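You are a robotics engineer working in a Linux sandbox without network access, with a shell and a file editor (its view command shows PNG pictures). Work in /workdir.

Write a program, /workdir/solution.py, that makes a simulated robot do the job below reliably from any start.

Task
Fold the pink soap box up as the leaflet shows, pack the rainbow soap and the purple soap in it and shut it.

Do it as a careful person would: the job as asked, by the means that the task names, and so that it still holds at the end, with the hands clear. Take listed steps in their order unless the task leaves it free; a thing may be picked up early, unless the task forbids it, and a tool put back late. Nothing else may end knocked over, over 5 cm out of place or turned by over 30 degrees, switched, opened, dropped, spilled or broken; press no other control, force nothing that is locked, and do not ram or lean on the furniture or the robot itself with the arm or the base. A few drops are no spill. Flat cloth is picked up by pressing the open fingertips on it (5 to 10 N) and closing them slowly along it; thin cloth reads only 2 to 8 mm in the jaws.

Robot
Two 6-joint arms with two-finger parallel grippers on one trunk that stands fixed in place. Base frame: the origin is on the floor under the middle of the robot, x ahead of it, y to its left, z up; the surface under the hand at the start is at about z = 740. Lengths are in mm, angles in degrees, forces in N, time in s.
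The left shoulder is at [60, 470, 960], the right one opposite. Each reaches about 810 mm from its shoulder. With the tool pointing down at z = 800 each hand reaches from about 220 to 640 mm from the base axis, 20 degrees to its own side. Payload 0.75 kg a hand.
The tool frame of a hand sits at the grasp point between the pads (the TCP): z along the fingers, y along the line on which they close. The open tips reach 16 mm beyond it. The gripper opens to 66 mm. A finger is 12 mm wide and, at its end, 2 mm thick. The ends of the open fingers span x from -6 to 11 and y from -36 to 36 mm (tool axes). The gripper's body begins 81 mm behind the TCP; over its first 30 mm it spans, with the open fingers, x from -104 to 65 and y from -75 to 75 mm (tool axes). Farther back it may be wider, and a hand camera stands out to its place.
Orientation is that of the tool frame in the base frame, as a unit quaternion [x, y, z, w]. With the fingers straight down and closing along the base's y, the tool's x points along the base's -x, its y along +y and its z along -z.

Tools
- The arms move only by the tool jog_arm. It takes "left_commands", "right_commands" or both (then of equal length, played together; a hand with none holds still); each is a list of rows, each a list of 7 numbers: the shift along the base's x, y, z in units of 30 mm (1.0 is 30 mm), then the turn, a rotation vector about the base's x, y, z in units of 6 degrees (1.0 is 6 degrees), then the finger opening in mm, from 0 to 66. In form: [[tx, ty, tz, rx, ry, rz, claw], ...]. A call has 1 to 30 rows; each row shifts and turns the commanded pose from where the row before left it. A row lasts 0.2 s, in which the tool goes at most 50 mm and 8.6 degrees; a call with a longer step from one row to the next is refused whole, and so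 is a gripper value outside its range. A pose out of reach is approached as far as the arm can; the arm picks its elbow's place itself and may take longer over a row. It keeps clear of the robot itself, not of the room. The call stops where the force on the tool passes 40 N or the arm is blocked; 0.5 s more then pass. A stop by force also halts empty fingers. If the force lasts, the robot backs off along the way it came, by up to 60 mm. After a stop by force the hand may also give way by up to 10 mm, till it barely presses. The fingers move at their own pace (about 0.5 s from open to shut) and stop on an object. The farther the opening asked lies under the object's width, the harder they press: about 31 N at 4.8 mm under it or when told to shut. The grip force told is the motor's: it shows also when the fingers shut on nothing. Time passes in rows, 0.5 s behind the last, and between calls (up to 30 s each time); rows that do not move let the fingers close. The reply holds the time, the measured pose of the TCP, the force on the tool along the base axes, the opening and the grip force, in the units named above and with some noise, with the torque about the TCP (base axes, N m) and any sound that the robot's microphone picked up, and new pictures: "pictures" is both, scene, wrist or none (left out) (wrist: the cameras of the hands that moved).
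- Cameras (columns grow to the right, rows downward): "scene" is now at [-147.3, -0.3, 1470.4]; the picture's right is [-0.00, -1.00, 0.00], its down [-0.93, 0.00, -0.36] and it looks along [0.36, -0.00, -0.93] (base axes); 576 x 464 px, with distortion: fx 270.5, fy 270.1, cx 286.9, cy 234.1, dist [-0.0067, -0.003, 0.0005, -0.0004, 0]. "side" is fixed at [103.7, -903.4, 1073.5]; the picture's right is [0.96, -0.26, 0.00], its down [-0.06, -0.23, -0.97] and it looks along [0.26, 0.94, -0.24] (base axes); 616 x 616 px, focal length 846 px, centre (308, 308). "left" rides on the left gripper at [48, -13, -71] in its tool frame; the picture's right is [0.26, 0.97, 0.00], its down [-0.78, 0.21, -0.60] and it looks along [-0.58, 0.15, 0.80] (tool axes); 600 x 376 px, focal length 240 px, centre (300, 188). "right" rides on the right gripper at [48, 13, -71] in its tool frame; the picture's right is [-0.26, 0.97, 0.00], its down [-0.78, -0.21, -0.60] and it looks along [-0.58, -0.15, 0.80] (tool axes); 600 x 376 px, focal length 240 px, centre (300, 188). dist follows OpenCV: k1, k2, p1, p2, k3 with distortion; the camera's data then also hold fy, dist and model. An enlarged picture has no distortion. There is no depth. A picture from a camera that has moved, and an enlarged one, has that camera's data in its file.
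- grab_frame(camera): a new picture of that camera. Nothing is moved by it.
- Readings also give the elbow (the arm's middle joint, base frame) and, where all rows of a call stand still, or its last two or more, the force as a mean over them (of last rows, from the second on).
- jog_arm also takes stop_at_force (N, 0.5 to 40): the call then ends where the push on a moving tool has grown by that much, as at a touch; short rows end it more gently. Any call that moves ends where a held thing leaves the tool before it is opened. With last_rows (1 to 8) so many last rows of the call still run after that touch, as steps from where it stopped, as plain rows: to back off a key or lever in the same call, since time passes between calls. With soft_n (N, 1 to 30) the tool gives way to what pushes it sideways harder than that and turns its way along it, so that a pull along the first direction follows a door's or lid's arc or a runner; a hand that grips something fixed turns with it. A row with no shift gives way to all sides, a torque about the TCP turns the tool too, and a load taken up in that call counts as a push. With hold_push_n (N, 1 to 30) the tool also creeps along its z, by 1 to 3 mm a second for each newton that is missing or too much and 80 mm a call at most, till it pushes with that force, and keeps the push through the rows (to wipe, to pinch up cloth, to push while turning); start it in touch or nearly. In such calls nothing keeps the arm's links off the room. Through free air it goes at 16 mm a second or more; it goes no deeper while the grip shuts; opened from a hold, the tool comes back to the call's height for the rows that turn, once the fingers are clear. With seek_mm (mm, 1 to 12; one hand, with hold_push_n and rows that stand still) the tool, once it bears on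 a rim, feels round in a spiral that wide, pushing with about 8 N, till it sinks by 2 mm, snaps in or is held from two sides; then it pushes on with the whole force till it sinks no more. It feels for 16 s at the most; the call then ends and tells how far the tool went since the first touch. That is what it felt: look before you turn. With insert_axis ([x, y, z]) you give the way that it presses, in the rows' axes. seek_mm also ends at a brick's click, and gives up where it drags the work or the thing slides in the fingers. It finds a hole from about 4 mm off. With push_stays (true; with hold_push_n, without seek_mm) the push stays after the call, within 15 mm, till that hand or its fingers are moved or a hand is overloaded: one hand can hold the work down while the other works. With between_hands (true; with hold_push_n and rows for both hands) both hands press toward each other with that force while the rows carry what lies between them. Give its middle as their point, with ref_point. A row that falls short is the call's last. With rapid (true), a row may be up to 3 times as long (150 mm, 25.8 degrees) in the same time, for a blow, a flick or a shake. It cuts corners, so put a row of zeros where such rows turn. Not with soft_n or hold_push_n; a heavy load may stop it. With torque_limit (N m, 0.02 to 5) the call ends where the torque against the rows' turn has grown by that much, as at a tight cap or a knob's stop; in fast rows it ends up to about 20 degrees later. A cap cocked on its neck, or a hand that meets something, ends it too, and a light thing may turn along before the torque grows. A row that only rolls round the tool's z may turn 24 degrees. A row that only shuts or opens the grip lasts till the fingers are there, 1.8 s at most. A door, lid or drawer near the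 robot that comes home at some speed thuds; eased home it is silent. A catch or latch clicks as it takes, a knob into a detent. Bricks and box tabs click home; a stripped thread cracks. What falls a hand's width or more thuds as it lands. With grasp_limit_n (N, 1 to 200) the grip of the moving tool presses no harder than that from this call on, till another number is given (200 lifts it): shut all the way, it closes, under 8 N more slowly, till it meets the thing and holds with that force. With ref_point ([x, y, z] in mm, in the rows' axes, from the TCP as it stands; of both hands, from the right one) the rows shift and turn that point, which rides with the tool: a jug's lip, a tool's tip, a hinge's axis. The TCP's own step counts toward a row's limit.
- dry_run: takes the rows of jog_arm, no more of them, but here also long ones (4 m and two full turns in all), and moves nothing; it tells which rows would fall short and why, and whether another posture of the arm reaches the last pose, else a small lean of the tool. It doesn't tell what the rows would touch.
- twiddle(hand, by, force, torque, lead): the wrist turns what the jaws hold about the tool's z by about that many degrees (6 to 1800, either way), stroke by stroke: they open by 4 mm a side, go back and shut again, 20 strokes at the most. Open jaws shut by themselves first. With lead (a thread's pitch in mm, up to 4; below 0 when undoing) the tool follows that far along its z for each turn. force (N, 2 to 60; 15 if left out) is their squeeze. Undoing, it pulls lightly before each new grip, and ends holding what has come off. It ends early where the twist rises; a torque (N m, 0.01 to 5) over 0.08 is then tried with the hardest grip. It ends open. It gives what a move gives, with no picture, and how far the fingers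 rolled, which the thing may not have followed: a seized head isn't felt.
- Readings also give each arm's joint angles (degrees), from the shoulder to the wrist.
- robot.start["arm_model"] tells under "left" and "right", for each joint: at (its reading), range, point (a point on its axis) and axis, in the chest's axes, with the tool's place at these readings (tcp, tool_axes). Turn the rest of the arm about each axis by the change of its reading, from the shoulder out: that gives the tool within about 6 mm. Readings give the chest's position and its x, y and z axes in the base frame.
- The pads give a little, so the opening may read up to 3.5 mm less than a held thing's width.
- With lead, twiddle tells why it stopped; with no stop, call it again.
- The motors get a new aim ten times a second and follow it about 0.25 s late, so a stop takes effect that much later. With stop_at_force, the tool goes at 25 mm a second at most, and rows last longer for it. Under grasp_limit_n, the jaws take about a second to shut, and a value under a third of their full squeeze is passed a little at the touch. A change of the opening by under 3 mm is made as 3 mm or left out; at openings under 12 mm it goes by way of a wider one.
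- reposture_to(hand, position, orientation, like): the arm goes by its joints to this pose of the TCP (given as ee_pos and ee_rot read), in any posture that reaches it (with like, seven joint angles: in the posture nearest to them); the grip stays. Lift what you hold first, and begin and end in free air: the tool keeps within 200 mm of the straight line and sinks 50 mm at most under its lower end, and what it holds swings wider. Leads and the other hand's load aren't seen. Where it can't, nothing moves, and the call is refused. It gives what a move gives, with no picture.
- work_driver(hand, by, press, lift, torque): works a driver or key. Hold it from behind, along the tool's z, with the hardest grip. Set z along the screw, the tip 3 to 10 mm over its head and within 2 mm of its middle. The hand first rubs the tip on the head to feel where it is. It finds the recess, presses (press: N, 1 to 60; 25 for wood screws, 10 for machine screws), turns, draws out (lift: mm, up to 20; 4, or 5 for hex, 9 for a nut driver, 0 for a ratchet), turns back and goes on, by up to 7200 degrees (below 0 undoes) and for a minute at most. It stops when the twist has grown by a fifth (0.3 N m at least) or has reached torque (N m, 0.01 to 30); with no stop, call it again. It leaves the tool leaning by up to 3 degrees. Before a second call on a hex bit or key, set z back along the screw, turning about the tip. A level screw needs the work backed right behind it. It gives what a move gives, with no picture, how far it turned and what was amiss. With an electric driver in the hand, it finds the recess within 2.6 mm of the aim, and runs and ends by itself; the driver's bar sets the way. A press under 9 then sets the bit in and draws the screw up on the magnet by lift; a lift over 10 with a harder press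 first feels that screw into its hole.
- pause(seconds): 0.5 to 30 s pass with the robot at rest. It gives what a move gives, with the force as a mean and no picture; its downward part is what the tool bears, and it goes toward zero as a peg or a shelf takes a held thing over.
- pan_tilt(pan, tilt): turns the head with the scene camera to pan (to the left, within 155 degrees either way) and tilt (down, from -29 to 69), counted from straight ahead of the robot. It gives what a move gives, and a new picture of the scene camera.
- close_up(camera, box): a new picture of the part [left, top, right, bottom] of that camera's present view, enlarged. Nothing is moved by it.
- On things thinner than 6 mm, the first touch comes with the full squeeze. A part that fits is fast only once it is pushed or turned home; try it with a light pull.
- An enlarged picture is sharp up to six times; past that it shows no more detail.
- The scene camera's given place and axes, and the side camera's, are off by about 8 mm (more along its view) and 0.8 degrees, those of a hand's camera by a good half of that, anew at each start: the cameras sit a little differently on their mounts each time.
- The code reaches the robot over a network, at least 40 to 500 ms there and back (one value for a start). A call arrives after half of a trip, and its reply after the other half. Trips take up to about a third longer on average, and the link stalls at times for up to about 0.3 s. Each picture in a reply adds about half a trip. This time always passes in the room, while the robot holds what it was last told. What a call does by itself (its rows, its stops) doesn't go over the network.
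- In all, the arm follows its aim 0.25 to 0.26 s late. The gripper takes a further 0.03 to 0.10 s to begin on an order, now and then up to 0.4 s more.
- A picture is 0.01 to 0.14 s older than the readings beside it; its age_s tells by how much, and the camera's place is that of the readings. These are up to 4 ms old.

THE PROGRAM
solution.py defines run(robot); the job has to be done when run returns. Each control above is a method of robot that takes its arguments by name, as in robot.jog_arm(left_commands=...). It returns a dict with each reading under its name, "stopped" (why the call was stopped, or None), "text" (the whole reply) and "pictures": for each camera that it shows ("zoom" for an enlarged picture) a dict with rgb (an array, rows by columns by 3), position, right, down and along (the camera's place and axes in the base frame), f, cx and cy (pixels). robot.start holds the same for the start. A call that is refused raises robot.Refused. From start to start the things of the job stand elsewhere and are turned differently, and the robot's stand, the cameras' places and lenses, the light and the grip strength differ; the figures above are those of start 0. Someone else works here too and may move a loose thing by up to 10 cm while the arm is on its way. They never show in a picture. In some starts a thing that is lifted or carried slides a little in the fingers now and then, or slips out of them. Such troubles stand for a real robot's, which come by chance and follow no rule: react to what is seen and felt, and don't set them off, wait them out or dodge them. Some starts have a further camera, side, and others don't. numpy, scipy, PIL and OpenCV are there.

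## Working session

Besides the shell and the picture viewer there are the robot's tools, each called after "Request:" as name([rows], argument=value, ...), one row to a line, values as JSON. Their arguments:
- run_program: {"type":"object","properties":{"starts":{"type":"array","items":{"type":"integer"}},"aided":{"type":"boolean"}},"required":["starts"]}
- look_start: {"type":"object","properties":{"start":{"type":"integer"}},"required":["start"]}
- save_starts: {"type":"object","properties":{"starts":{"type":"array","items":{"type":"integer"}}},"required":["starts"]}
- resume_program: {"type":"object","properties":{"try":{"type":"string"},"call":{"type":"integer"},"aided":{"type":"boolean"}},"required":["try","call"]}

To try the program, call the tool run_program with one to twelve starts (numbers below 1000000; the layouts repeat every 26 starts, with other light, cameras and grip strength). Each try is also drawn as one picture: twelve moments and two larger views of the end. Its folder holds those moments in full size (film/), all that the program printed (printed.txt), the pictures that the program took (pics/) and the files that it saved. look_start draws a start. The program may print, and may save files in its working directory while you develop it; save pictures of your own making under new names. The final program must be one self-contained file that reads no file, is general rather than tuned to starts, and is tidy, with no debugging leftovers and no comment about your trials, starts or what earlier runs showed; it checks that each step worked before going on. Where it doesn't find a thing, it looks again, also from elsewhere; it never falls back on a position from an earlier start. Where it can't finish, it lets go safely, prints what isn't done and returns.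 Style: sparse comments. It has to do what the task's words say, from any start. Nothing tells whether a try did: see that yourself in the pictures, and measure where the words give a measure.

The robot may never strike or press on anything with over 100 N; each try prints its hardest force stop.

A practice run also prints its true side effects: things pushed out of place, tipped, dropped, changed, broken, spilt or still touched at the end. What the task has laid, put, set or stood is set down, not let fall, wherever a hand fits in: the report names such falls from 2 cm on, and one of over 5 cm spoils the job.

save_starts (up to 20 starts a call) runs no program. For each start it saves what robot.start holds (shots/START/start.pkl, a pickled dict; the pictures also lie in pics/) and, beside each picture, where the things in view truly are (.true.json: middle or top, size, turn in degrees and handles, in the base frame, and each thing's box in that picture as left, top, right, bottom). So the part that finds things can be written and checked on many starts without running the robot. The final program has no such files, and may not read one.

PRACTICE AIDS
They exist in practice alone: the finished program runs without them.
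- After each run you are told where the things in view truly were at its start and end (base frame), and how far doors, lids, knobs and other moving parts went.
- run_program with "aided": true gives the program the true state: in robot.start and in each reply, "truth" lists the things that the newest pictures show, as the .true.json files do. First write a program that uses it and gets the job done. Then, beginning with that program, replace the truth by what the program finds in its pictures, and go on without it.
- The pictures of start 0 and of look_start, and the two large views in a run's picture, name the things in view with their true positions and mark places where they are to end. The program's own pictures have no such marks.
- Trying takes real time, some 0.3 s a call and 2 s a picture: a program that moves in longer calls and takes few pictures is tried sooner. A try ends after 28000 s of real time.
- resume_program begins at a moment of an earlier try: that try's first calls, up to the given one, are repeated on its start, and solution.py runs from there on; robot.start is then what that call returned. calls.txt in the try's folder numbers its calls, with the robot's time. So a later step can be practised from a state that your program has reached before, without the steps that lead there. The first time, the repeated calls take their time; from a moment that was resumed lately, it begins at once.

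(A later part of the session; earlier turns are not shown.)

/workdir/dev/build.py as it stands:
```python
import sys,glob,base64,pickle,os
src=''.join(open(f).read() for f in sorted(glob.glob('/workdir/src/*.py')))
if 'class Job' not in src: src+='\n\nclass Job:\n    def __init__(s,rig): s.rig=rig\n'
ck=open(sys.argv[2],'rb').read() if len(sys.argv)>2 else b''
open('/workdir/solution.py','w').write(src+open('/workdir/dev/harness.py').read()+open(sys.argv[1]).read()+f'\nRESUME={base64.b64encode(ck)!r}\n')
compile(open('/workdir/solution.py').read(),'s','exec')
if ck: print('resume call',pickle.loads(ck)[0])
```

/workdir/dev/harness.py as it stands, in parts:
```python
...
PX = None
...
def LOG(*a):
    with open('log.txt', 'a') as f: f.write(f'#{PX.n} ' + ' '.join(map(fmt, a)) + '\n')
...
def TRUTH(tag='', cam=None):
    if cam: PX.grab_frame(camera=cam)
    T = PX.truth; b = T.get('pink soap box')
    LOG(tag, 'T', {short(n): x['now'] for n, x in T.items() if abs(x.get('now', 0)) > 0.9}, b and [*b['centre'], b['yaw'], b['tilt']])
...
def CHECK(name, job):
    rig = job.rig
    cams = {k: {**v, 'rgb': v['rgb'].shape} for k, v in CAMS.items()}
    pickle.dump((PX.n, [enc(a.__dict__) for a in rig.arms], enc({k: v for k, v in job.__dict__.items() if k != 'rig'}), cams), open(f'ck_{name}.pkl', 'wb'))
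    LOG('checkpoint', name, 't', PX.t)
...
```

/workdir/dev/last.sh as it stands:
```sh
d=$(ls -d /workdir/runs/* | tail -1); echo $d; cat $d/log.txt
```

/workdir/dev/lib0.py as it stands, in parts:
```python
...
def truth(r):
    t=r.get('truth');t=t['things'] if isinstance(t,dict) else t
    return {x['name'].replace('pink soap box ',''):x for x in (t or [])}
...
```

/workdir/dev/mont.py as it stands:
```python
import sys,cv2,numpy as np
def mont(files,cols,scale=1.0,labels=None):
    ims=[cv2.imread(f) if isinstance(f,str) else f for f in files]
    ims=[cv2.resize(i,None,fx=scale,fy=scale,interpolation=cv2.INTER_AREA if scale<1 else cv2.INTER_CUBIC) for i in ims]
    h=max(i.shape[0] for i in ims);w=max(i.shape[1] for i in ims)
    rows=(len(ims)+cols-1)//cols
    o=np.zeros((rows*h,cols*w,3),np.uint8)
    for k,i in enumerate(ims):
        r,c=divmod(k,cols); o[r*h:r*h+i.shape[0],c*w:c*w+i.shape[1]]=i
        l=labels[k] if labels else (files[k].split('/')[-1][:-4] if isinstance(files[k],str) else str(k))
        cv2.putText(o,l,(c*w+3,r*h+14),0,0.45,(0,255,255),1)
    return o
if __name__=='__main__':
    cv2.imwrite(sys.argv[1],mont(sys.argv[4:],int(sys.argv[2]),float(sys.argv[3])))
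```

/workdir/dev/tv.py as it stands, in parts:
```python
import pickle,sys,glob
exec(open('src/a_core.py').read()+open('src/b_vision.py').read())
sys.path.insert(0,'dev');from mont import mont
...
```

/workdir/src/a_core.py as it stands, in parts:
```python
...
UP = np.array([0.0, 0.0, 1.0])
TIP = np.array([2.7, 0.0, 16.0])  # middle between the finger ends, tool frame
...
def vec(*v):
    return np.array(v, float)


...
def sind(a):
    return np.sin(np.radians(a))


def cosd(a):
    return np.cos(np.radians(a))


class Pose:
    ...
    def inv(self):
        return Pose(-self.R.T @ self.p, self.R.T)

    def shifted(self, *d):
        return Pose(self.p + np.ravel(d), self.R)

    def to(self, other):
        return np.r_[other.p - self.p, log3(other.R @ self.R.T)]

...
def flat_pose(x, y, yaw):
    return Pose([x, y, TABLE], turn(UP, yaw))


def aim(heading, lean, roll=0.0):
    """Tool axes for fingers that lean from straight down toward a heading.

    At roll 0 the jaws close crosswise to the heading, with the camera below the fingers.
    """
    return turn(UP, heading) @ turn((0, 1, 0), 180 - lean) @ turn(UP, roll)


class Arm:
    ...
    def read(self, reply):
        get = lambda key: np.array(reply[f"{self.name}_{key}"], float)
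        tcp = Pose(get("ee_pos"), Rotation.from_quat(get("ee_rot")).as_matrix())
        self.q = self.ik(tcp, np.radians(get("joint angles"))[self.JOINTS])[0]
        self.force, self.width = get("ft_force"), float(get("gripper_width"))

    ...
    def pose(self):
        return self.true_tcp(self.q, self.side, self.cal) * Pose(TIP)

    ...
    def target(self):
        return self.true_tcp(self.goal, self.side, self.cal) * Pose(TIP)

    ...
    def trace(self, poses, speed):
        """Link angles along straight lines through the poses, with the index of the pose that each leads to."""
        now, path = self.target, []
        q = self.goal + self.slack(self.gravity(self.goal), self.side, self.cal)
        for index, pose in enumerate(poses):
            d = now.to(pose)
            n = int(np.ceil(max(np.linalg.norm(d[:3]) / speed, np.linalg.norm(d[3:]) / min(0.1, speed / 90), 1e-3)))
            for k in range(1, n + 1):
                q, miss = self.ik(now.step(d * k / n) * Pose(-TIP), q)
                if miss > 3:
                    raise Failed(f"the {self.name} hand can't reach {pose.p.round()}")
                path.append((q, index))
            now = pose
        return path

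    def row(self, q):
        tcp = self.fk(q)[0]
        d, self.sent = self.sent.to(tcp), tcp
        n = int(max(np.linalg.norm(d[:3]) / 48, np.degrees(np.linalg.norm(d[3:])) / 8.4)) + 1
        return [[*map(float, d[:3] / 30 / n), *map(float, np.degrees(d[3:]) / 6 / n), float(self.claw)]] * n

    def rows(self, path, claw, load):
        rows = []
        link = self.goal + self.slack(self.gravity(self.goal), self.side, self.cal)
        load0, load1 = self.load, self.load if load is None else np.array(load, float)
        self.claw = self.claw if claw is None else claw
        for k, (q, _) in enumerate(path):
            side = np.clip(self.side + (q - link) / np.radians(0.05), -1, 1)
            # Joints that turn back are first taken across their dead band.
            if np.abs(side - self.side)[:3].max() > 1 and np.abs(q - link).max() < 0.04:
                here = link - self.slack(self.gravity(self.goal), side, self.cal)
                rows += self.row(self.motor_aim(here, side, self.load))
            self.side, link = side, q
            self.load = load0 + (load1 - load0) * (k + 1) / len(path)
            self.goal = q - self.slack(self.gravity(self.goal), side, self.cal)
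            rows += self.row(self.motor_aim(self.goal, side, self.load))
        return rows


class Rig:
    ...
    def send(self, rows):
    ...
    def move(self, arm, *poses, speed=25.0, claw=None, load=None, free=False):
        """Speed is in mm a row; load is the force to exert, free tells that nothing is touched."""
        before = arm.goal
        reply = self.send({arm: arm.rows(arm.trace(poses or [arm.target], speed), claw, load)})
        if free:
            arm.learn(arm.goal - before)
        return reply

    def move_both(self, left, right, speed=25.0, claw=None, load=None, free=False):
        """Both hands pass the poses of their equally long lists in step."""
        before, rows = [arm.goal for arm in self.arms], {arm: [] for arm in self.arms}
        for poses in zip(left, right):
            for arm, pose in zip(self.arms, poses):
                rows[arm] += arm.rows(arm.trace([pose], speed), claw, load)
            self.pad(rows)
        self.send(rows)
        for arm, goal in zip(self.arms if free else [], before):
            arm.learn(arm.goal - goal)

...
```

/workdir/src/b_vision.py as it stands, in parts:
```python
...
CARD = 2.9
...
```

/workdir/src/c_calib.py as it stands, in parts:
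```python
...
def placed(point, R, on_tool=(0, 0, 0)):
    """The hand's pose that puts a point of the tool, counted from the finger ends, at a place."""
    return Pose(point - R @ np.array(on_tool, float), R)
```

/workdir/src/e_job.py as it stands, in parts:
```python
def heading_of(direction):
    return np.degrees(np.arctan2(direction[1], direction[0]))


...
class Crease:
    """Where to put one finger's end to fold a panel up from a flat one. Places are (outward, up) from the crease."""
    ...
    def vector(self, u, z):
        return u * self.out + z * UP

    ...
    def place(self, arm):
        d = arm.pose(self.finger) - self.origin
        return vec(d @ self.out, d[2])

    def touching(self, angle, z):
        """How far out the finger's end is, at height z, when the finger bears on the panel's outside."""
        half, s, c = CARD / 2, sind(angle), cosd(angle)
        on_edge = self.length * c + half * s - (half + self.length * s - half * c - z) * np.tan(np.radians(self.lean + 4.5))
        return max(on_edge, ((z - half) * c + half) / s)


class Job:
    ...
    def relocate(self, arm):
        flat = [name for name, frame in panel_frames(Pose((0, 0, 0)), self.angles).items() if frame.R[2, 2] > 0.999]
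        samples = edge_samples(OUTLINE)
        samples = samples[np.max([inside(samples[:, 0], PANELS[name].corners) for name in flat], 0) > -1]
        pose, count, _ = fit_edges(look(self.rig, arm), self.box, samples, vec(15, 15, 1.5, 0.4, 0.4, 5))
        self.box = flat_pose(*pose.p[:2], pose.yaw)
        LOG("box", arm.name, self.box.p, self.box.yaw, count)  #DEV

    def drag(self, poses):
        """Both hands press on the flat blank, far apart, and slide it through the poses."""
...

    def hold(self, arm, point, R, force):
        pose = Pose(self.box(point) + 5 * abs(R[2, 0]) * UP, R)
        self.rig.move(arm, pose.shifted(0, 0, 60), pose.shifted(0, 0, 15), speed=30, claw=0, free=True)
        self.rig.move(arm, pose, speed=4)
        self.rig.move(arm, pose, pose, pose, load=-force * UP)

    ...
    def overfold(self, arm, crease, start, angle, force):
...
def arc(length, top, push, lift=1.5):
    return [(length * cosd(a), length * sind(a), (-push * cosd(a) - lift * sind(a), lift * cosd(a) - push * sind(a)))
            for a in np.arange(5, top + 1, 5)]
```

```bash
cd /workdir; cat > dev/x6.py <<'E'
def ang(n,cam='left'):
    PX.grab_frame(camera=cam);return PX.truth.get(n,{}).get('now',-99)
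def experiment(job):
    rig=job.rig;L,R=rig.arms
    job.hold(R,(30,135,CARD),aim(85,42),22)
    N='left lid wing'
    C=lambda lean,w:Crease(job.box,N,3,lean,-90,w)
    rig.move(L,C(10,66).pose(45,60),claw=66,free=True);job.relocate(L);TRUTH('held')
    for lean,push in((10,12),(10,7),(0,10),(22,10),(-8,10),(10,17)):
        c=C(lean,40);low=2*sind(abs(lean));Ln=c.length
        rig.move(L,c.pose(Ln+5,10),speed=10,claw=40,free=True)
        rig.move(L,c.pose(Ln+4,low),speed=3,load=-4*UP);p0=c.place(L)
        rig.move(L,c.pose(Ln,low),speed=2,load=c.vector(-push,-3));o=[lean,push,p0,c.place(L),ang(N)]
        for z in(0,2.5,5):
            rig.move(L,c.pose(Ln,low+z),speed=3,load=c.vector(-push,0));o+=['|',c.place(L),ang(N)]
        for k in range(2):PX.pause(seconds=2);o+=[ang(N)]
        LOG(*o)
        rig.move(L,c.pose(Ln+8,8),speed=5,load=np.zeros(3))
    TRUTH('end','left')
E
python3 dev/build.py dev/x6.py runs/014_start9/ck_posed.pkl
```

```text
resume call 54
```

Request:
resume_program(try="runs/014_start9", call=54, aided=true)

```text
start 9: the program ran to its end; ended at 178 s after 96 calls; force stops 0; side effects: soap box lid is still touched; picture: runs/017_start9/film.png
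truly, at the start (base frame, mm): pink soap box middle [322.0, 53.0, 741.0], turned -87.0 degrees; rainbow soap middle [406.0, -261.0, 758.0], turned -165.0 degrees; pink soap box inside top [323.0, 53.0, 743.0], turned -87.0 degrees; purple soap middle [424.0, -355.0, 758.0], turned -172.0 degrees; soap board middle [415.0, -308.0, 743.0], turned -169.0 degrees; pink soap box right front ear middle [256.0, -54.0, 741.0], turned to 0.0 degrees (shut 90.0, open 0.0); pink soap box front wall middle [252.0, 50.0, 741.0], turned to -0.0 degrees (shut 90.0, open 0.0); pink soap box right side middle [326.0, -52.0, 741.0], turned to 0.0 degrees (shut 90.0, open 0.0); pink soap box wall top middle [231.0, 49.0, 741.0], turned to -0.0 degrees (shut 90.0, open 0.0); pink soap box inner wall middle [210.0, 48.0, 741.0], turned to -0.0 degrees (shut 90.0, open 0.0); pink soap box right back ear middle [395.0, -48.0, 741.0], turned to 0.0 degrees (shut 90.0, open 0.0); pink soap box back wall middle [391.0, 56.0, 741.0], turned to -0.0 degrees (shut 90.0, open 0.0); pink soap box left front ear middle [247.0, 154.0, 741.0], turned to 0.0 degrees (shut 90.0, open 0.0); pink soap box left side middle [317.0, 158.0, 741.0], turned to 0.0 degrees (shut 90.0, open 0.0); pink soap box right lid wing middle [462.0, -36.0, 741.0], turned to 0.0 degrees (shut 90.0, open 0.0); pink soap box lid middle [456.0, 59.0, 741.0], turned to -0.0 degrees (shut 90.0, open 0.0)
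truly, at the end (base frame, mm): pink soap box middle [362.0, 66.0, 742.0], turned -82.0 degrees; rainbow soap middle [406.0, -261.0, 758.0], turned -165.0 degrees; pink soap box inside top [364.0, 67.0, 743.0], turned -82.0 degrees; purple soap middle [424.0, -355.0, 758.0], turned -172.0 degrees; pink soap box left lid wing middle [484.0, 179.0, 743.0], turned to 5.0 degrees (shut 90.0, open 0.0); pink soap box lid middle [495.0, 85.0, 741.0], turned to 0.1 degrees (shut 90.0, open 0.0); pink soap box right lid wing middle [511.0, -8.0, 741.0], turned to 0.3 degrees (shut 90.0, open 0.0); pink soap box lid flap middle [555.0, 94.0, 741.0], turned to 0.2 degrees (shut 90.0, open 0.0); pink soap box left back ear middle [416.0, 179.0, 742.0], turned to 0.0 degrees (shut 90.0, open 0.0); pink soap box back wall middle [431.0, 76.0, 741.0], turned to -0.1 degrees (shut 90.0, open 0.0); pink soap box right back ear middle [445.0, -27.0, 742.0], turned to 0.3 degrees (shut 90.0, open 0.0); pink soap box left side middle [347.0, 170.0, 742.0], turned to 0.1 degrees (shut 90.0, open 0.0); pink soap box right side middle [377.0, -37.0, 742.0], turned to 0.0 degrees (shut 90.0, open 0.0); pink soap box front wall middle [293.0, 57.0, 742.0], turned to 0.2 degrees (shut 90.0, open 0.0); pink soap box left front ear middle [278.0, 160.0, 742.0], turned to 0.2 degrees (shut 90.0, open 0.0); pink soap box right front ear middle [307.0, -47.0, 742.0], turned to 0.1 degrees (shut 90.0, open 0.0)
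truly, parts that move: pink soap box right front ear turns from 90 (shut) to 0 (open) degrees: 0 at the start, 0 to 0.1 on the way, 0.1 at the end; pink soap box front wall turns from 90 (shut) to 0 (open) degrees: -0 at the start, -0 to 0.2 on the way, 0.2 at the end; pink soap box right side turns from 90 (shut) to 0 (open) degrees: 0 at the start, 0 to 0 on the way, 0 at the end; pink soap box wall top turns from 90 (shut) to 0 (open) degrees: -0 at the start, -0 to -0 on the way, -0 at the end; pink soap box inner wall turns from 90 (shut) to 0 (open) degrees: -0 at the start, -0 to -0 on the way, -0 at the end; pink soap box right back ear turns from 90 (shut) to 0 (open) degrees: 0 at the start, 0 to 0.3 on the way, 0.3 at the end; pink soap box back wall turns from 90 (shut) to 0 (open) degrees: -0 at the start, -0.1 to -0 on the way, -0.1 at the end; pink soap box left front ear turns from 90 (shut) to 0 (open) degrees: 0 at the start, 0 to 0.2 on the way, 0.2 at the end
```

```bash
cd /workdir; sh dev/last.sh
```

```text
/workdir/runs/017_start9
#59 box left [360.   65.5 740. ] -79.4 73
#59 held T {} [356.0 68.0 742.0 -79.0 0]
#73 10 12 [33.5 -2.5] [24.9 -2. ] -0.0 | [23.9 -2. ] 0.1 | [23.6 -0.8] 4.7 | [23.   2.4] 10.6 14.1 16.1
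#88 10 7 [31.4 -2.2] [23.1 -2.2] 0.0 | [22.8 -1.5] 1.6 | [22.4  0.2] 6.3 | [22.5  1.7] 9.8 11.7 13.0
#103 0 10 [31.3 -0.1] [22.2 -0.3] 1.6 | [21.9  0.1] 2.4 | [22.2  0.2] 4.4 | [21.   3.9] 10.0 1.7 1.7
#118 22 10 [32.2 -2.2] [22.5 -1.1] 1.2 | [22.2 -1. ] 1.3 | [21.4  1.6] 7.9 | [12.4 12.4] 1.7 1.7 1.7
#133 -8 10 [31.6  5.4] [14.  5.] 1.7 | [7.8 4.6] 1.7 | [5.3 8.3] 1.7 | [ 4.1 11.9] 1.7 1.7 1.7
#148 10 17 [32.3 -2.4] [20.4 -1.6] 1.0 | [19.7 -1.4] 1.1 | [18.7  0.8] 7.7 | [18.1  3.9] 14.6 17.3 20.0
#150 end T {LLW:5.0} [362.0 66.0 742.0 -82.0 0]
```

```bash
cd /workdir; cat >> dev/harness.py <<'E'
def ang(n, cam='left'):
    if cam: PX.grab_frame(camera=cam)
    return PX.truth.get(n, {}).get('now', -99)
def TIPZOOM(arm, finger, half=45):
    mount = Pose([48, -13 * arm.sign, -71], np.array([[.26 * arm.sign, .97, 0], [-.78, .21 * arm.sign, -.6], [-.58, .15 * arm.sign, .8]]).T)
    l = mount.inv()(TIP + finger); u = vec(300, 188) + 240 * l[:2] / l[2]
    return PX.close_up(camera=arm.name, box=[float(u[0] - half), float(u[1] - half * .63), float(u[0] + half), float(u[1] + half * .63)])
E
cat > dev/x6.py <<'E'
def experiment(job):
    rig=job.rig;L,R=rig.arms
    job.hold(R,(15,135,CARD),aim(85,42),28)
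    N='left lid wing'
    C=lambda lean,w:Crease(job.box,N,3,lean,-90,w)
    rig.move(L,C(10,66).pose(45,60),claw=66,free=True);job.relocate(L);TRUTH('held')
    lean,push=10,11
    c=C(lean,66);low=2*sind(abs(lean));Ln=c.length
    rig.move(L,c.pose(Ln+5,10),speed=10,claw=66,free=True)
    rig.move(L,c.pose(Ln+4,low),speed=3,load=-5*UP);TIPZOOM(L,c.finger);LOG(c.place(L),L.force)
    rig.move(L,c.pose(Ln,low),speed=2,load=c.vector(-push,-5));TIPZOOM(L,c.finger);LOG(c.place(L),L.force,ang(N,None))
    for u,z,f in arc(Ln,50,push):
        rig.move(L,c.pose(u,low+z),speed=5,load=c.vector(*f));TIPZOOM(L,c.finger);LOG((u,z),c.place(L),L.force,ang(N,None))
    rig.move(L,c.pose(u+12,z),speed=5,load=np.zeros(3));TRUTH('end','left')
    CHECK('wing',job)
E
python3 dev/build.py dev/x6.py runs/014_start9/ck_posed.pkl
```

```text
resume call 54
```

Request:
resume_program(try="runs/014_start9", call=54, aided=true)

```text
start 9: the program ran to its end; ended at 110 s after 32 calls; force stops 0; side effects: soap box lid is still touched; picture: runs/018_start9/film.png
truly, at the start (base frame, mm): pink soap box middle [322.0, 53.0, 741.0], turned -87.0 degrees; rainbow soap middle [406.0, -261.0, 758.0], turned -165.0 degrees; pink soap box inside top [323.0, 53.0, 743.0], turned -87.0 degrees; purple soap middle [424.0, -355.0, 758.0], turned -172.0 degrees; soap board middle [415.0, -308.0, 743.0], turned -169.0 degrees; pink soap box right front ear middle [256.0, -54.0, 741.0], turned to 0.0 degrees (shut 90.0, open 0.0); pink soap box front wall middle [252.0, 50.0, 741.0], turned to -0.0 degrees (shut 90.0, open 0.0); pink soap box right side middle [326.0, -52.0, 741.0], turned to 0.0 degrees (shut 90.0, open 0.0); pink soap box wall top middle [231.0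, 49.0, 741.0], turned to -0.0 degrees (shut 90.0, open 0.0); pink soap box inner wall middle [210.0, 48.0, 741.0], turned to -0.0 degrees (shut 90.0, open 0.0); pink soap box right back ear middle [395.0, -48.0, 741.0], turned to 0.0 degrees (shut 90.0, open 0.0); pink soap box back wall middle [391.0, 56.0, 741.0], turned to -0.0 degrees (shut 90.0, open 0.0); pink soap box left front ear middle [247.0, 154.0, 741.0], turned to 0.0 degrees (shut 90.0, open 0.0); pink soap box left side middle [317.0, 158.0, 741.0], turned to 0.0 degrees (shut 90.0, open 0.0); pink soap box right lid wing middle [462.0, -36.0, 741.0], turned to 0.0 degrees (shut 90.0, open 0.0); pink soap box lid middle [456.0, 59.0, 741.0], turned to -0.0 degrees (shut 90.0, open 0.0)
truly, at the end (base frame, mm): pink soap box middle [357.0, 64.0, 742.0], turned -80.0 degrees; rainbow soap middle [406.0, -261.0, 758.0], turned -165.0 degrees; pink soap box inside top [359.0, 64.0, 743.0], turned -80.0 degrees; purple soap middle [424.0, -355.0, 758.0], turned -172.0 degrees; pink soap box lid middle [489.0, 88.0, 741.0], turned to 0.1 degrees (shut 90.0, open 0.0); pink soap box left lid wing middle [475.0, 181.0, 741.0], turned to 0.1 degrees (shut 90.0, open 0.0); pink soap box lid flap middle [549.0, 98.0, 741.0], turned to 0.1 degrees (shut 90.0, open 0.0); pink soap box back wall middle [426.0, 76.0, 741.0], turned to -0.1 degrees (shut 90.0, open 0.0); pink soap box right lid wing middle [508.0, -5.0, 741.0], turned to 0.1 degrees (shut 90.0, open 0.0); pink soap box left back ear middle [407.0, 179.0, 742.0], turned to 0.0 degrees (shut 90.0, open 0.0); pink soap box right back ear middle [443.0, -26.0, 742.0], turned to 0.3 degrees (shut 90.0, open 0.0); pink soap box left side middle [339.0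, 167.0, 742.0], turned to -0.0 degrees (shut 90.0, open 0.0); pink soap box right side middle [376.0, -39.0, 742.0], turned to 0.0 degrees (shut 90.0, open 0.0); pink soap box front wall middle [289.0, 52.0, 742.0], turned to 0.2 degrees (shut 90.0, open 0.0); pink soap box left front ear middle [270.0, 154.0, 742.0], turned to 0.2 degrees (shut 90.0, open 0.0); pink soap box right front ear middle [307.0, -51.0, 742.0], turned to 0.1 degrees (shut 90.0, open 0.0)
truly, parts that move: pink soap box right front ear turns from 90 (shut) to 0 (open) degrees: 0 at the start, 0 to 0.1 on the way, 0.1 at the end; pink soap box front wall turns from 90 (shut) to 0 (open) degrees: -0 at the start, -0 to 0.2 on the way, 0.2 at the end; pink soap box right side turns from 90 (shut) to 0 (open) degrees: 0 at the start, 0 to 0 on the way, 0 at the end; pink soap box wall top turns from 90 (shut) to 0 (open) degrees: -0 at the start, -0 to -0 on the way, -0 at the end; pink soap box inner wall turns from 90 (shut) to 0 (open) degrees: -0 at the start, -0 to -0 on the way, -0 at the end; pink soap box right back ear turns from 90 (shut) to 0 (open) degrees: 0 at the start, 0 to 0.3 on the way, 0.3 at the end; pink soap box back wall turns from 90 (shut) to 0 (open) degrees: -0 at the start, -0.1 to -0 on the way, -0.1 at the end; pink soap box left front ear turns from 90 (shut) to 0 (open) degrees: 0 at the start, 0 to 0.2 on the way, 0.2 at the end
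```

```bash
cd /workdir; sh dev/last.sh; d=$(ls -d runs/* | tail -1); python3 dev/mont.py dev/m.png 4 0.6 $(ls $d/pics/*_zoom.png | tail -12)
```

```text
/workdir/runs/018_start9
#59 box left [358.1  64.2 740. ] -79.6 63
#59 held T {} [355.0 66.0 742.0 -79.0 0]
#62 [32.7 -2.4] [-5.9  4.2  5.8]
#64 [26.1 -2.5] [-11.3  17.6   5.8] -0.0
#66 [28.0 2.4] [25. -1.] [-3.5 13.4 -4.4] 4.4
#68 [27.7 4.9] [24.4  0.4] [-2.7 12.5 -4.6] 7.7
#70 [27.1 7.3] [23.7  2.7] [ 1.9  9.4 -5.5] 11.8
#72 [26.4 9.6] [23.2  4.4] [-0.6  9.8 -5.6] 14.6
#74 [25.5 11.9] [ 7.1 14.7] [ 2.5 -0.9 -2.8] 0.0
#76 [24.3 14.1] [ 6.7 17.5] [ 0.3  1.  -2.3] 0.1
#78 [23.0 16.1] [ 6.  18.3] [ 4.5 -2.7 -3.3] 0.1
#80 [21.5 18.1] [ 6.9 18.7] [-1.8  1.9 -2.8] 0.1
#82 [19.9 19.9] [ 6.8 19.7] [-2.6  2.4 -2.6] 0.1
#84 [18.1 21.5] [ 5.7 22.2] [-4.9  3.7 -0.4] 0.1
#86 end T {} [357.0 64.0 742.0 -80.0 0]
#86 checkpoint wing t 110.1
```

View /workdir/dev/m.png

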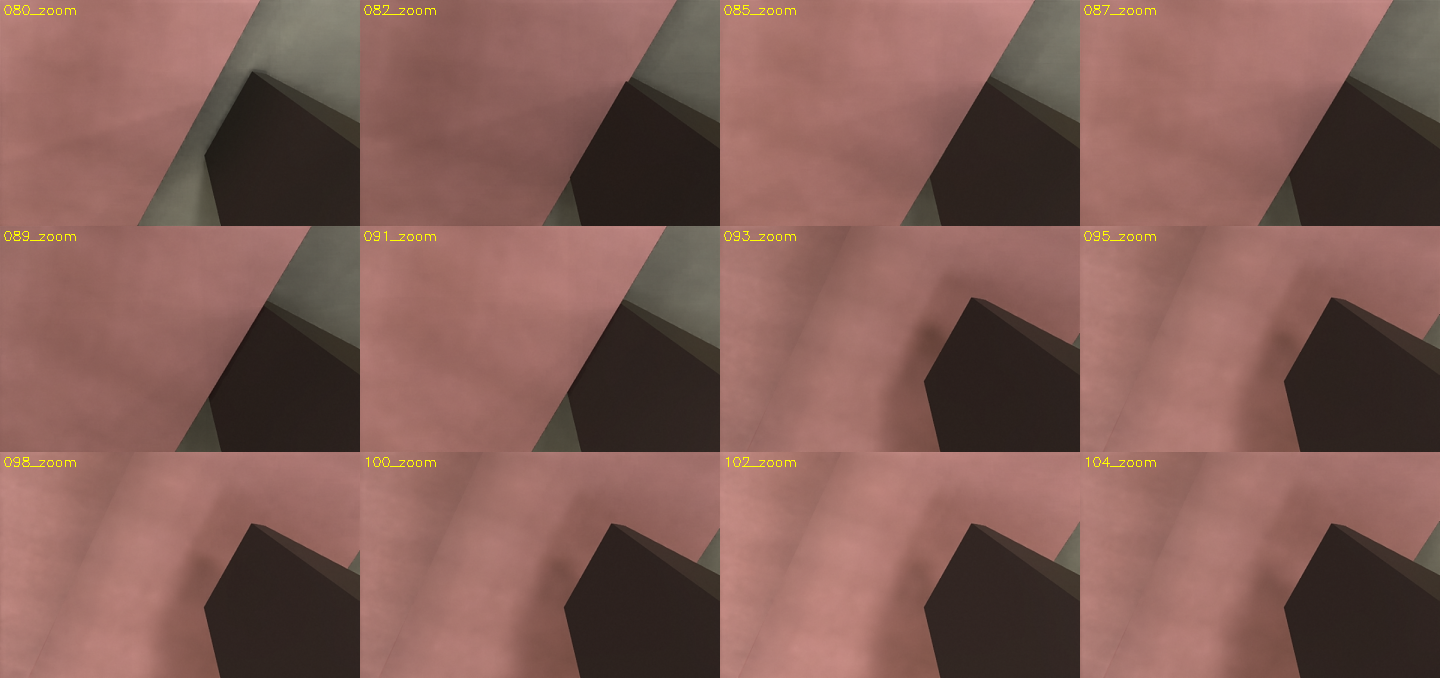

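```bash
cd /workdir; cat > dev/x6.py <<'E'
def pry2(job,arm,holder,c,push,top,N,down=28):
    rig=job.rig;low=2*sind(c.lean);Ln=c.length
    rig.move(arm,c.pose(Ln+5,10),speed=10,claw=c.opening,free=True)
    rig.move(arm,c.pose(Ln+3,low),speed=3,load=-5*UP)
    rows=arm.rows(arm.trace([c.pose(Ln,low)],2),None,c.vector(-5,-5))+arm.rows(arm.trace([c.pose(Ln,low)]*2,2),None,c.vector(-push,-5))
    rig.send({arm:rows,holder:holder.rows(holder.trace([holder.target]*len(rows),2),None,c.vector(0.5*push,-down))})
    LOG('in',c.place(arm),arm.force,holder.force)
    rows=[]
    for u,z,f in arc(Ln,top,push,3):rows+=arm.rows(arm.trace([c.pose(u,low+z)],10),None,c.vector(*f))
    rig.send({arm:rows});a=ang(N,arm.name);LOG('up',(u,z),c.place(arm),arm.force,a)
    rows=arm.rows(arm.trace([c.pose(u,z)]*2+[c.pose(Ln+8,z)],6),None,np.zeros(3))
    rig.send({arm:rows,holder:holder.rows(holder.trace([holder.target]*2,2),None,-down*UP)});TRUTH('rest',arm.name)
    return ang(N,None)
def experiment(job):
    rig=job.rig;L,R=rig.arms
    job.hold(R,(15,135,CARD),aim(85,42),28)
    N='left lid wing'
    C=lambda lean,w:Crease(job.box,N,3,lean,-90,w)
    rig.move(L,C(10,66).pose(45,60),claw=66,free=True);job.relocate(L);TRUTH('held')
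    for top in(30,30,60):
        a=pry2(job,L,R,C(10,50),18,top,N)
    assert a>12
    job.overfold(L,C(20,20),15,90,3);TRUTH('rest','left')
    c=C(20,20)
    at=lambda a,r=20:c.pose(r*cosd(a)+1.5*sind(a),1.5+r*sind(a)-1.5*cosd(a))
    for top,wait in((90,20),(130,0),(130,0),(150,0),(172,0),(172,20)):
        rig.move(L,*[at(a) for a in np.linspace(70,top,6)],speed=8,load=c.vector(-3*sind(top),3*cosd(top)))
        TRUTH(f'over {top}','left');LOG(c.place(L),L.force);assert ang(N,None)>60
        if wait:PX.pause(seconds=wait);TRUTH('held','left')
        rig.move(L,*[at(a) for a in np.linspace(top,80,5)],c.pose(25,16),speed=10,load=np.zeros(3));TRUTH('rest','left')
        if wait:PX.pause(seconds=15);TRUTH('later','left')
E
python3 dev/build.py dev/x6.py runs/014_start9/ck_posed.pkl
```

```text
resume call 54
```

Request:
resume_program(try="runs/014_start9", call=54, aided=true)

```text
start 9: the program ran to its end; ended at 232 s after 63 calls; force stops 0; side effects: soap box lid is still touched; picture: runs/019_start9/film.png
truly, at the start (base frame, mm): pink soap box middle [322.0, 53.0, 741.0], turned -87.0 degrees; rainbow soap middle [406.0, -261.0, 758.0], turned -165.0 degrees; pink soap box inside top [323.0, 53.0, 743.0], turned -87.0 degrees; purple soap middle [424.0, -355.0, 758.0], turned -172.0 degrees; soap board middle [415.0, -308.0, 743.0], turned -169.0 degrees; pink soap box right front ear middle [256.0, -54.0, 741.0], turned to 0.0 degrees (shut 90.0, open 0.0); pink soap box front wall middle [252.0, 50.0, 741.0], turned to -0.0 degrees (shut 90.0, open 0.0); pink soap box right side middle [326.0, -52.0, 741.0], turned to 0.0 degrees (shut 90.0, open 0.0); pink soap box wall top middle [231.0, 49.0, 741.0], turned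 to -0.0 degrees (shut 90.0, open 0.0); pink soap box inner wall middle [210.0, 48.0, 741.0], turned to -0.0 degrees (shut 90.0, open 0.0); pink soap box right back ear middle [395.0, -48.0, 741.0], turned to 0.0 degrees (shut 90.0, open 0.0); pink soap box back wall middle [391.0, 56.0, 741.0], turned to -0.0 degrees (shut 90.0, open 0.0); pink soap box left front ear middle [247.0, 154.0, 741.0], turned to 0.0 degrees (shut 90.0, open 0.0); pink soap box left side middle [317.0, 158.0, 741.0], turned to 0.0 degrees (shut 90.0, open 0.0); pink soap box right lid wing middle [462.0, -36.0, 741.0], turned to 0.0 degrees (shut 90.0, open 0.0); pink soap box lid middle [456.0, 59.0, 741.0], turned to -0.0 degrees (shut 90.0, open 0.0)
truly, at the end (base frame, mm): pink soap box middle [355.0, 63.0, 742.0], turned -80.0 degrees; rainbow soap middle [406.0, -261.0, 758.0], turned -165.0 degrees; pink soap box inside top [357.0, 63.0, 743.0], turned -80.0 degrees; purple soap middle [424.0, -355.0, 758.0], turned -172.0 degrees; pink soap box lid middle [487.0, 86.0, 741.0], turned to 0.1 degrees (shut 90.0, open 0.0); pink soap box left lid wing middle [476.0, 168.0, 754.0], turned to 83.8 degrees (shut 90.0, open 0.0); pink soap box lid flap middle [547.0, 96.0, 741.0], turned to 0.2 degrees (shut 90.0, open 0.0); pink soap box back wall middle [424.0, 75.0, 741.0], turned to -0.1 degrees (shut 90.0, open 0.0); pink soap box right lid wing middle [505.0, -7.0, 741.0], turned to 0.2 degrees (shut 90.0, open 0.0); pink soap box left back ear middle [405.0, 178.0, 742.0], turned to 0.0 degrees (shut 90.0, open 0.0); pink soap box right back ear middle [440.0, -28.0, 742.0], turned to 0.2 degrees (shut 90.0, open 0.0); pink soap box left side middle [337.0, 166.0, 742.0],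 turned to 0.0 degrees (shut 90.0, open 0.0); pink soap box right side middle [372.0, -40.0, 742.0], turned to 0.0 degrees (shut 90.0, open 0.0); pink soap box front wall middle [286.0, 52.0, 742.0], turned to 0.2 degrees (shut 90.0, open 0.0); pink soap box left front ear middle [268.0, 154.0, 742.0], turned to 0.2 degrees (shut 90.0, open 0.0); pink soap box right front ear middle [303.0, -51.0, 742.0], turned to 0.1 degrees (shut 90.0, open 0.0)
truly, parts that move: pink soap box right front ear turns from 90 (shut) to 0 (open) degrees: 0 at the start, 0 to 0.1 on the way, 0.1 at the end; pink soap box front wall turns from 90 (shut) to 0 (open) degrees: -0 at the start, -0 to 0.2 on the way, 0.2 at the end; pink soap box right side turns from 90 (shut) to 0 (open) degrees: 0 at the start, 0 to 0 on the way, 0 at the end; pink soap box wall top turns from 90 (shut) to 0 (open) degrees: -0 at the start, -0 to -0 on the way, -0 at the end; pink soap box inner wall turns from 90 (shut) to 0 (open) degrees: -0 at the start, -0 to -0 on the way, -0 at the end; pink soap box right back ear turns from 90 (shut) to 0 (open) degrees: 0 at the start, 0 to 0.3 on the way, 0.2 at the end; pink soap box back wall turns from 90 (shut) to 0 (open) degrees: -0 at the start, -0.1 to -0 on the way, -0.1 at the end; pink soap box left front ear turns from 90 (shut) to 0 (open) degrees: 0 at the start, 0 to 0.2 on the way, 0.2 at the end
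```

```bash
cd /workdir; sh dev/last.sh
```

```text
/workdir/runs/019_start9
#59 box left [358.1  64.2 740. ] -79.6 63
#59 held T {} [355.0 66.0 742.0 -79.0 0]
#62 in [26. -2.] [-13.4  24.9   6.4] [ 7.8 -6.2 19. ]
#64 up [24.3 14.1] [18.5 11.6] [-1.7 16.  -0.1] 34.0
#66 rest T {LLW:25.9} [356.0 64.0 742.0 -80.0 0]
#69 in [ 8.3 -0.1] [-5.3  8.3  2.3] [ 8.6 -3.  17.7]
#71 up [24.3 14.1] [ 2.3 11.3] [ 0.   3.  -5.7] 73.1
#73 rest T {LLW:36.9} [355.0 64.0 742.0 -80.0 0]
#76 in [5.8 1.5] [-5.2  6.6  1.9] [ 5.8 -4.5 17.4]
#78 up [14.1 24.3] [ 4.8 11.3] [-7.7  7.4  1.8] 67.3
#80 rest T {LLW:39.6} [354.0 63.0 742.0 -80.0 0]
#82 over 90 [2.1 16.0] [1.5 16.9] geo 87.0 [-8.6  8.8  2.4]
#83 over T {LLW:73.2} [354.0 63.0 742.0 -80.0 0]
#85 rest T {LLW:40.0} [354.0 63.0 742.0 -80.0 0]
#87 over 90 T {LLW:79.7} [355.0 63.0 742.0 -80.0 0]
#87 [-1.6 26.9] [-6.6  7.9  8.1]
#89 held T {LLW:88.5} [355.0 63.0 742.0 -80.0 0]
#91 rest T {LLW:45.1} [355.0 63.0 742.0 -80.0 0]
#93 later T {LLW:45.1} [355.0 63.0 742.0 -80.0 0]
#95 over 130 T {LLW:111.0} [355.0 63.0 742.0 -80.0 0]
#95 [-11.   16.7] [-8.   6.9  4. ]
#97 rest T {LLW:57.0} [355.0 63.0 742.0 -80.0 0]
#99 over 130 T {LLW:109.8} [355.0 63.0 742.0 -80.0 0]
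#99 [-10.8  17.2] [-7.5  6.   3.4]
#101 rest T {LLW:56.9} [355.0 63.0 742.0 -80.0 0]
#103 over 150 T {LLW:131.1} [355.0 63.0 742.0 -80.0 0]
#103 [-14.6  11.5] [-6.9  7.1  6.1]
#105 rest T {LLW:57.5} [355.0 63.0 742.0 -80.0 0]
#107 over 172 T {LLW:162.4} [355.0 63.0 742.0 -80.0 0]
#107 [-17.8   4.9] [-6.5  5.9  7.6]
#109 rest T {LLW:59.5} [355.0 63.0 742.0 -80.0 0]
#111 over 172 T {LLW:163.7} [355.0 63.0 742.0 -80.0 0]
#111 [-19.2   4.8] [-7.1  5.3  6.1]
#113 held T {LLW:172.0} [355.0 63.0 742.0 -80.0 0]
#115 rest T {LLW:61.6} [355.0 63.0 742.0 -80.0 0]
#117 later T {LLW:83.8} [355.0 63.0 742.0 -80.0 0]
```

```bash
cd /workdir; cat > dev/x7.py <<'E'
def experiment(job):
    rig=job.rig;L,R=rig.arms
    c=Crease(job.box,'left side',0,20,-90,0)
    at=lambda a,r=24:c.pose(r*cosd(a)+1.5*sind(a)+2,1.5+r*sind(a)-1.5*cosd(a))
    rig.move(L,c.pose(45,60),c.pose(40,22),claw=0,speed=10)
    for top,wait in((135,0),(135,0),(135,5),(135,15),(135,30),(145,10)):
        rig.move(L,*[at(a) for a in np.linspace(80,top,8)],speed=8,load=c.vector(-4*sind(top),4*cosd(top)))
        TRUTH(f'over {top}','left');LOG(c.place(L),L.force)
        if wait:PX.pause(seconds=wait);TRUTH(f'held {wait}','left')
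        rig.move(L,*[at(a) for a in np.linspace(top,90,4)],c.pose(40,22),speed=12,load=np.zeros(3));TRUTH('rest','left')
    PX.pause(seconds=20);TRUTH('later','left')
    rig.move(L,L.target.shifted(0,0,50));PX.grab_frame(camera='side')
    CHECK('side',job)
E
python3 dev/build.py dev/x7.py runs/014_start9/ck_side.pkl
```

```text
resume call 84
```

Request:
resume_program(try="runs/014_start9", call=84, aided=true)

```text
start 9: the program ran to its end; ended at 251 s after 37 calls; force stops 0; side effects: soap box is still touched; picture: runs/020_start9/film.png
truly, at the start (base frame, mm): pink soap box middle [322.0, 53.0, 741.0], turned -87.0 degrees; rainbow soap middle [406.0, -261.0, 758.0], turned -165.0 degrees; pink soap box inside top [323.0, 53.0, 743.0], turned -87.0 degrees; purple soap middle [424.0, -355.0, 758.0], turned -172.0 degrees; soap board middle [415.0, -308.0, 743.0], turned -169.0 degrees; pink soap box right front ear middle [256.0, -54.0, 741.0], turned to 0.0 degrees (shut 90.0, open 0.0); pink soap box front wall middle [252.0, 50.0, 741.0], turned to -0.0 degrees (shut 90.0, open 0.0); pink soap box right side middle [326.0, -52.0, 741.0], turned to 0.0 degrees (shut 90.0, open 0.0); pink soap box wall top middle [231.0, 49.0, 741.0], turned to -0.0 degrees (shut 90.0, open 0.0); pink soap box inner wall middle [210.0, 48.0, 741.0], turned to -0.0 degrees (shut 90.0, open 0.0); pink soap box right back ear middle [395.0, -48.0, 741.0], turned to 0.0 degrees (shut 90.0, open 0.0); pink soap box back wall middle [391.0, 56.0, 741.0], turned to -0.0 degrees (shut 90.0, open 0.0); pink soap box left front ear middle [247.0, 154.0, 741.0], turned to 0.0 degrees (shut 90.0, open 0.0); pink soap box left side middle [317.0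, 158.0, 741.0], turned to 0.0 degrees (shut 90.0, open 0.0); pink soap box right lid wing middle [462.0, -36.0, 741.0], turned to 0.0 degrees (shut 90.0, open 0.0); pink soap box lid middle [456.0, 59.0, 741.0], turned to -0.0 degrees (shut 90.0, open 0.0)
truly, at the end (base frame, mm): pink soap box middle [360.0, 66.0, 741.0], turned -80.0 degrees; rainbow soap middle [406.0, -261.0, 758.0], turned -165.0 degrees; pink soap box inside top [361.0, 67.0, 743.0], turned -80.0 degrees; purple soap middle [424.0, -355.0, 758.0], turned -172.0 degrees; pink soap box right side middle [379.0, -37.0, 742.0], turned to 0.2 degrees (shut 90.0, open 0.0); pink soap box left side middle [344.0, 153.0, 760.0], turned to 84.1 degrees (shut 90.0, open 0.0); pink soap box back wall middle [428.0, 79.0, 741.0], turned to 0.1 degrees (shut 90.0, open 0.0); pink soap box right back ear middle [446.0, -24.0, 742.0], turned to 0.3 degrees (shut 90.0, open 0.0); pink soap box front wall middle [291.0, 54.0, 742.0], turned to 0.2 degrees (shut 90.0, open 0.0); pink soap box right front ear middle [309.0, -49.0, 742.0], turned to 0.1 degrees (shut 90.0, open 0.0); pink soap box left back ear middle [411.0, 166.0, 759.0], turned to -2.0 degrees (shut 90.0, open 0.0); pink soap box wall top middle [270.0, 50.0, 742.0], turned to -0.0 degrees (shut 90.0, open 0.0); pink soap box left front ear middle [275.0, 141.0, 759.0], turned to -2.1 degrees (shut 90.0, open 0.0); pink soap box inner wall middle [249.0, 46.0, 742.0], turned to -0.0 degrees (shut 90.0, open 0.0); pink soap box right lid wing middle [511.0, -2.0, 742.0], turned to 0.1 degrees (shut 90.0, open 0.0); pink soap box lid middle [492.0, 90.0, 742.0], turned to -0.1 degrees (shut 90.0, open 0.0)
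truly, parts that move: pink soap box right front ear turns from 90 (shut) to 0 (open) degrees: 0 at the start, 0 to 0.1 on the way, 0.1 at the end; pink soap box front wall turns from 90 (shut) to 0 (open) degrees: -0 at the start, -0 to 0.2 on the way, 0.2 at the end; pink soap box right side turns from 90 (shut) to 0 (open) degrees: 0 at the start, 0 to 0.2 on the way, 0.2 at the end; pink soap box wall top turns from 90 (shut) to 0 (open) degrees: -0 at the start, -0 to -0 on the way, -0 at the end; pink soap box inner wall turns from 90 (shut) to 0 (open) degrees: -0 at the start, -0 to -0 on the way, -0 at the end; pink soap box right back ear turns from 90 (shut) to 0 (open) degrees: 0 at the start, 0 to 0.3 on the way, 0.3 at the end; pink soap box back wall turns from 90 (shut) to 0 (open) degrees: -0 at the start, -0 to 0.1 on the way, 0.1 at the end; pink soap box left front ear turns from 90 (shut) to 0 (open) degrees: 0 at the start, -15.4 to 0.2 on the way, -2.1 at the end
```

```bash
cd /workdir; sh dev/last.sh
```

```text
/workdir/runs/020_start9
#87 over 135 T {LS:134.5} [358.0 67.0 741.0 -79.0 0]
#87 [-14.5  18. ] [-4.4  6.7  4.1]
#89 rest T {LS:70.2} [358.0 67.0 741.0 -79.0 0]
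#91 over 135 T {LS:134.1} [358.0 67.0 741.0 -79.0 0]
#91 [-14.  18.] [-5.   7.   2.8]
#93 rest T {LS:73.4} [358.0 67.0 741.0 -79.0 0]
#95 over 135 T {LS:134.4} [358.0 67.0 741.0 -79.0 0]
#95 [-14.4  18.2] [-4.5  7.2  3.2]
#97 held 5 T {LS:135.9 LBE:-3.4 LFE:-3.4} [358.0 67.0 741.0 -79.0 0]
#99 rest T {LS:80.0 LBE:-1.1 LFE:-1.1} [358.0 67.0 741.0 -79.0 0]
#101 over 135 T {LS:134.4 LBE:-1.1 LFE:-1.1} [359.0 67.0 741.0 -79.0 0]
#101 [-14.3  17.8] [-4.9  6.6  3.1]
#103 held 15 T {LS:136.7 LBE:-5.2 LFE:-5.2} [359.0 67.0 741.0 -79.0 0]
#105 rest T {LS:81.3} [359.0 67.0 741.0 -79.0 0]
#107 over 135 T {LS:134.4} [359.0 67.0 741.0 -79.0 0]
#107 [-14.9  17.8] [-4.5  6.2  3.5]
#109 held 30 T {LS:137.4 LBE:-6.8 LFE:-6.9} [359.0 66.0 741.0 -80.0 0]
#111 rest T {LS:81.9} [359.0 66.0 741.0 -80.0 0]
#113 over 145 T {LS:137.6 LBE:-5.1 LFE:-5.2} [359.0 66.0 741.0 -80.0 0]
#113 [-15.2  15.9] [-7.7 11.3  9. ]
#115 held 10 T {LS:141.4 LBE:-15.3 LFE:-15.4} [360.0 66.0 741.0 -80.0 0]
#117 rest T {LS:84.2 LBE:-2.0 LFE:-2.1} [360.0 66.0 741.0 -80.0 0]
#119 later T {LS:84.1 LBE:-2.0 LFE:-2.1} [360.0 66.0 741.0 -80.0 0]
#121 checkpoint side t 251.2
```

```bash
cd /workdir; python3 - <<'E'
s=open('src/a_core.py').read()
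s=s.replace('''    def rows(self, path, claw, load):
        rows = []
''','''    def rows(self, poses, speed=10.0, claw=None, load=None):
        """Rows through the poses. Speed is in mm a row; load is the force to exert by the end."""
        rows, path = [], self.trace(poses, speed)
''')
s=s.replace('''"""Link angles along straight lines through the poses, with the index of the pose that each leads to."""''','''"""Link angles along straight lines through the poses."""''')
s=s.replace("for index, pose in enumerate(poses):","for pose in poses:").replace("path.append((q, index))","path.append(q)").replace("for k, (q, _) in enumerate(path):","for k, q in enumerate(path):")
s=s.replace("arm.rows(arm.trace(poses or [arm.target], speed), claw, load)","arm.rows(poses or [arm.target], speed, claw, load)").replace("arm.rows(arm.trace([pose], speed), claw, load)","arm.rows([pose], speed, claw, load)")
s=s.replace('''"""Speed is in mm a row; load is the force to exert, free tells that nothing is touched."""''','''"""Free tells that nothing is touched, so that the move may trim the feed-forward."""''')
s=s.replace('''    def row(self, q):''','''    def stay(self, count, claw=None, load=None):
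        return self.rows([self.target] * count, claw=claw, load=load)

    def row(self, q):''')
open('src/a_core.py','w').write(s)
s=open('src/e_job.py').read()
s=s[:s.index("    def hold(self")]
s+='''    def other(self, arm):
        return self.right if arm is self.left else self.left

    def hold(self, arm, point, R, force=26):
        pose = Pose(self.box(point) + 5 * abs(R[2, 0]) * UP, R)
        self.rig.move(arm, pose.shifted(0, 0, 70), pose.shifted(0, 0, 15), speed=35, claw=0, free=True)
        self.rig.send({arm: arm.rows([pose], 4) + arm.stay(4, load=-force * UP)})

    def let_go(self, arm, rise=70):
        pose = arm.target
        self.rig.send({arm: arm.stay(3, load=np.zeros(3)) + arm.rows([pose.shifted(0, 0, 8), pose.shifted(0, 0, rise)], 20)})

    def pry(self, arm, crease, push, top):
        """Lifts a flat panel by friction on its cut edge, far enough for the crease to take a set."""
        rig, holder, length, low = self.rig, self.other(arm), crease.length, 2 * sind(crease.lean)
        down, edge = holder.load, crease.pose(length, low)
        rig.move(arm, crease.pose(length + 5, 9), speed=12, claw=crease.opening, free=True)
        rig.move(arm, crease.pose(length + 3.5, low), speed=3, load=-5 * UP)
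        rows = arm.rows([edge], 2, load=crease.vector(-5, -5)) + arm.stay(2, load=crease.vector(-push, -5))
        rig.send({arm: rows, holder: holder.stay(len(rows), load=down + crease.vector(0.5 * push, 0))})
        LOG("in", crease.place(arm), arm.force)  #DEV
        rows = []
        for a in np.arange(5, top + 1, 5):
            force = crease.vector(-push * cosd(a) - 3 * sind(a), 3 * cosd(a) - push * sind(a))
            rows += arm.rows([crease.pose(length * cosd(a), low + length * sind(a))], load=force)
        rig.send({arm: rows})
        LOG("up", crease.place(arm), arm.force); TRUTH("pry", arm.name)  #DEV
        rows = arm.stay(2, load=np.zeros(3)) + arm.rows([crease.pose(length + 10, length * sind(top))], 8)
        rig.send({arm: rows, holder: holder.stay(2, load=down)})

    def overfold(self, arm, crease, angle, force, seconds):
        """Gets under a panel that stands a little open, and folds it far over for a while."""
        rig, length, radius = self.rig, crease.length, 0.67 * crease.length
        rig.move(arm, crease.pose(length + 6, 8), crease.pose(length + 4, 0), speed=6, load=-2 * UP)
        rows = []
        for a in np.r_[12:90:7, 90:angle:8, angle]:
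            z = np.clip(length * sind(a) - 5 - 0.1 * a, 0, radius) if a < 90 else CARD / 2 * (1 - cosd(a)) + radius * sind(a)
            load = crease.vector(-force * sind(max(a, 90)), force * cosd(max(a, 90)))
            rows += arm.rows([crease.pose(crease.touching(a, z), z)], 6, load=load)
        rig.send({arm: rows})
        LOG("over", crease.place(arm), (crease.touching(a, z), z), arm.force); TRUTH("over", arm.name)  #DEV
        rig.robot.pause(seconds=seconds)
        TRUTH("held", arm.name)  #DEV
        rig.move(arm, crease.pose(-0.3 * length, length), crease.pose(0, length + 25), speed=10, load=np.zeros(3))

    def fold_ear(self, arm, s, t, gap=12, seconds=2.0):
        """The inner finger sweeps the ear round, then the jaws pinch it toward the side."""
        rig, opening = self.rig, 42
        out, along = self.box.R @ vec(s, 0, 0), self.box.R @ vec(0, t, 0)
        R = aim(heading_of(-out), 8, 90 * s)
        inner = vec(0, -np.sign(R[:, 1] @ out) * opening / 2, 0)
        at = lambda u, v, z=20: placed(self.box((86.5 * s, 48.2 * t, z)) + u * out + v * along, R, inner)
        rig.move(arm, at(22, 26, 55), at(22, 26, 30), speed=20, claw=opening, free=True)
        rows = arm.rows([at(20, 26), at(8, 27), at(-6, 28), at(-18, 24), at(-26, 14), at(-28, 0), at(-27, -14), at(-22, -24)], 6)
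        rig.send({arm: rows})
        TRUTH("swept", arm.name)  #DEV
        middle = Pose(self.box((86.5 * s, (48.2 - 26) * t, 20)) - (gap / 2 - 3) * out, R)
        rig.move(arm, middle, speed=4, claw=gap)
        rig.robot.pause(seconds=seconds)
        LOG(arm.width); TRUTH("pinched", arm.name)  #DEV
        rig.move(arm, middle.shifted(-6 * out), middle.shifted(-6 * out + 35 * UP), speed=10, claw=30)
'''
open('src/e_job.py','w').write(s)
E
cat > dev/x7.py <<'E'
def experiment(job):
    rig=job.rig;L,R=rig.arms
    job.drag([flat_pose(356,66,-88),flat_pose(356,66,-97)]);job.relocate(L)
    for arm,s,lean in((L,-1,42),(R,1,35)):
        h=job.other(arm);job.hold(h,(-s*18,0,CARD),aim(-90*h.sign,lean))
        C=lambda:Crease(job.box,f'{arm.name} side',0,12,90*s,40)
        rig.move(arm,C().pose(50,60),claw=66,free=True,speed=35);job.relocate(arm);TRUTH('held')
        job.pry(arm,C(),17,35);TRUTH('rest',arm.name)
        job.overfold(arm,C(),137,4,7);TRUTH('rest',arm.name)
        assert ang(f'{arm.name} side',None)>60
        CHECK(arm.name+'side',job)
        for t in(-1,1):
            job.fold_ear(arm,s,t);TRUTH('rest',arm.name)
        rig.move(arm,arm.target.shifted(0,40*arm.sign,40));job.let_go(h)
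        rig.move(h,h.target.shifted(0,120*h.sign,20))
        CHECK(arm.name+'ears',job)
    PX.grab_frame(camera='side')
E
python3 dev/build.py dev/x7.py runs/014_start9/ck_posed.pkl
```

```text
resume call 54
```

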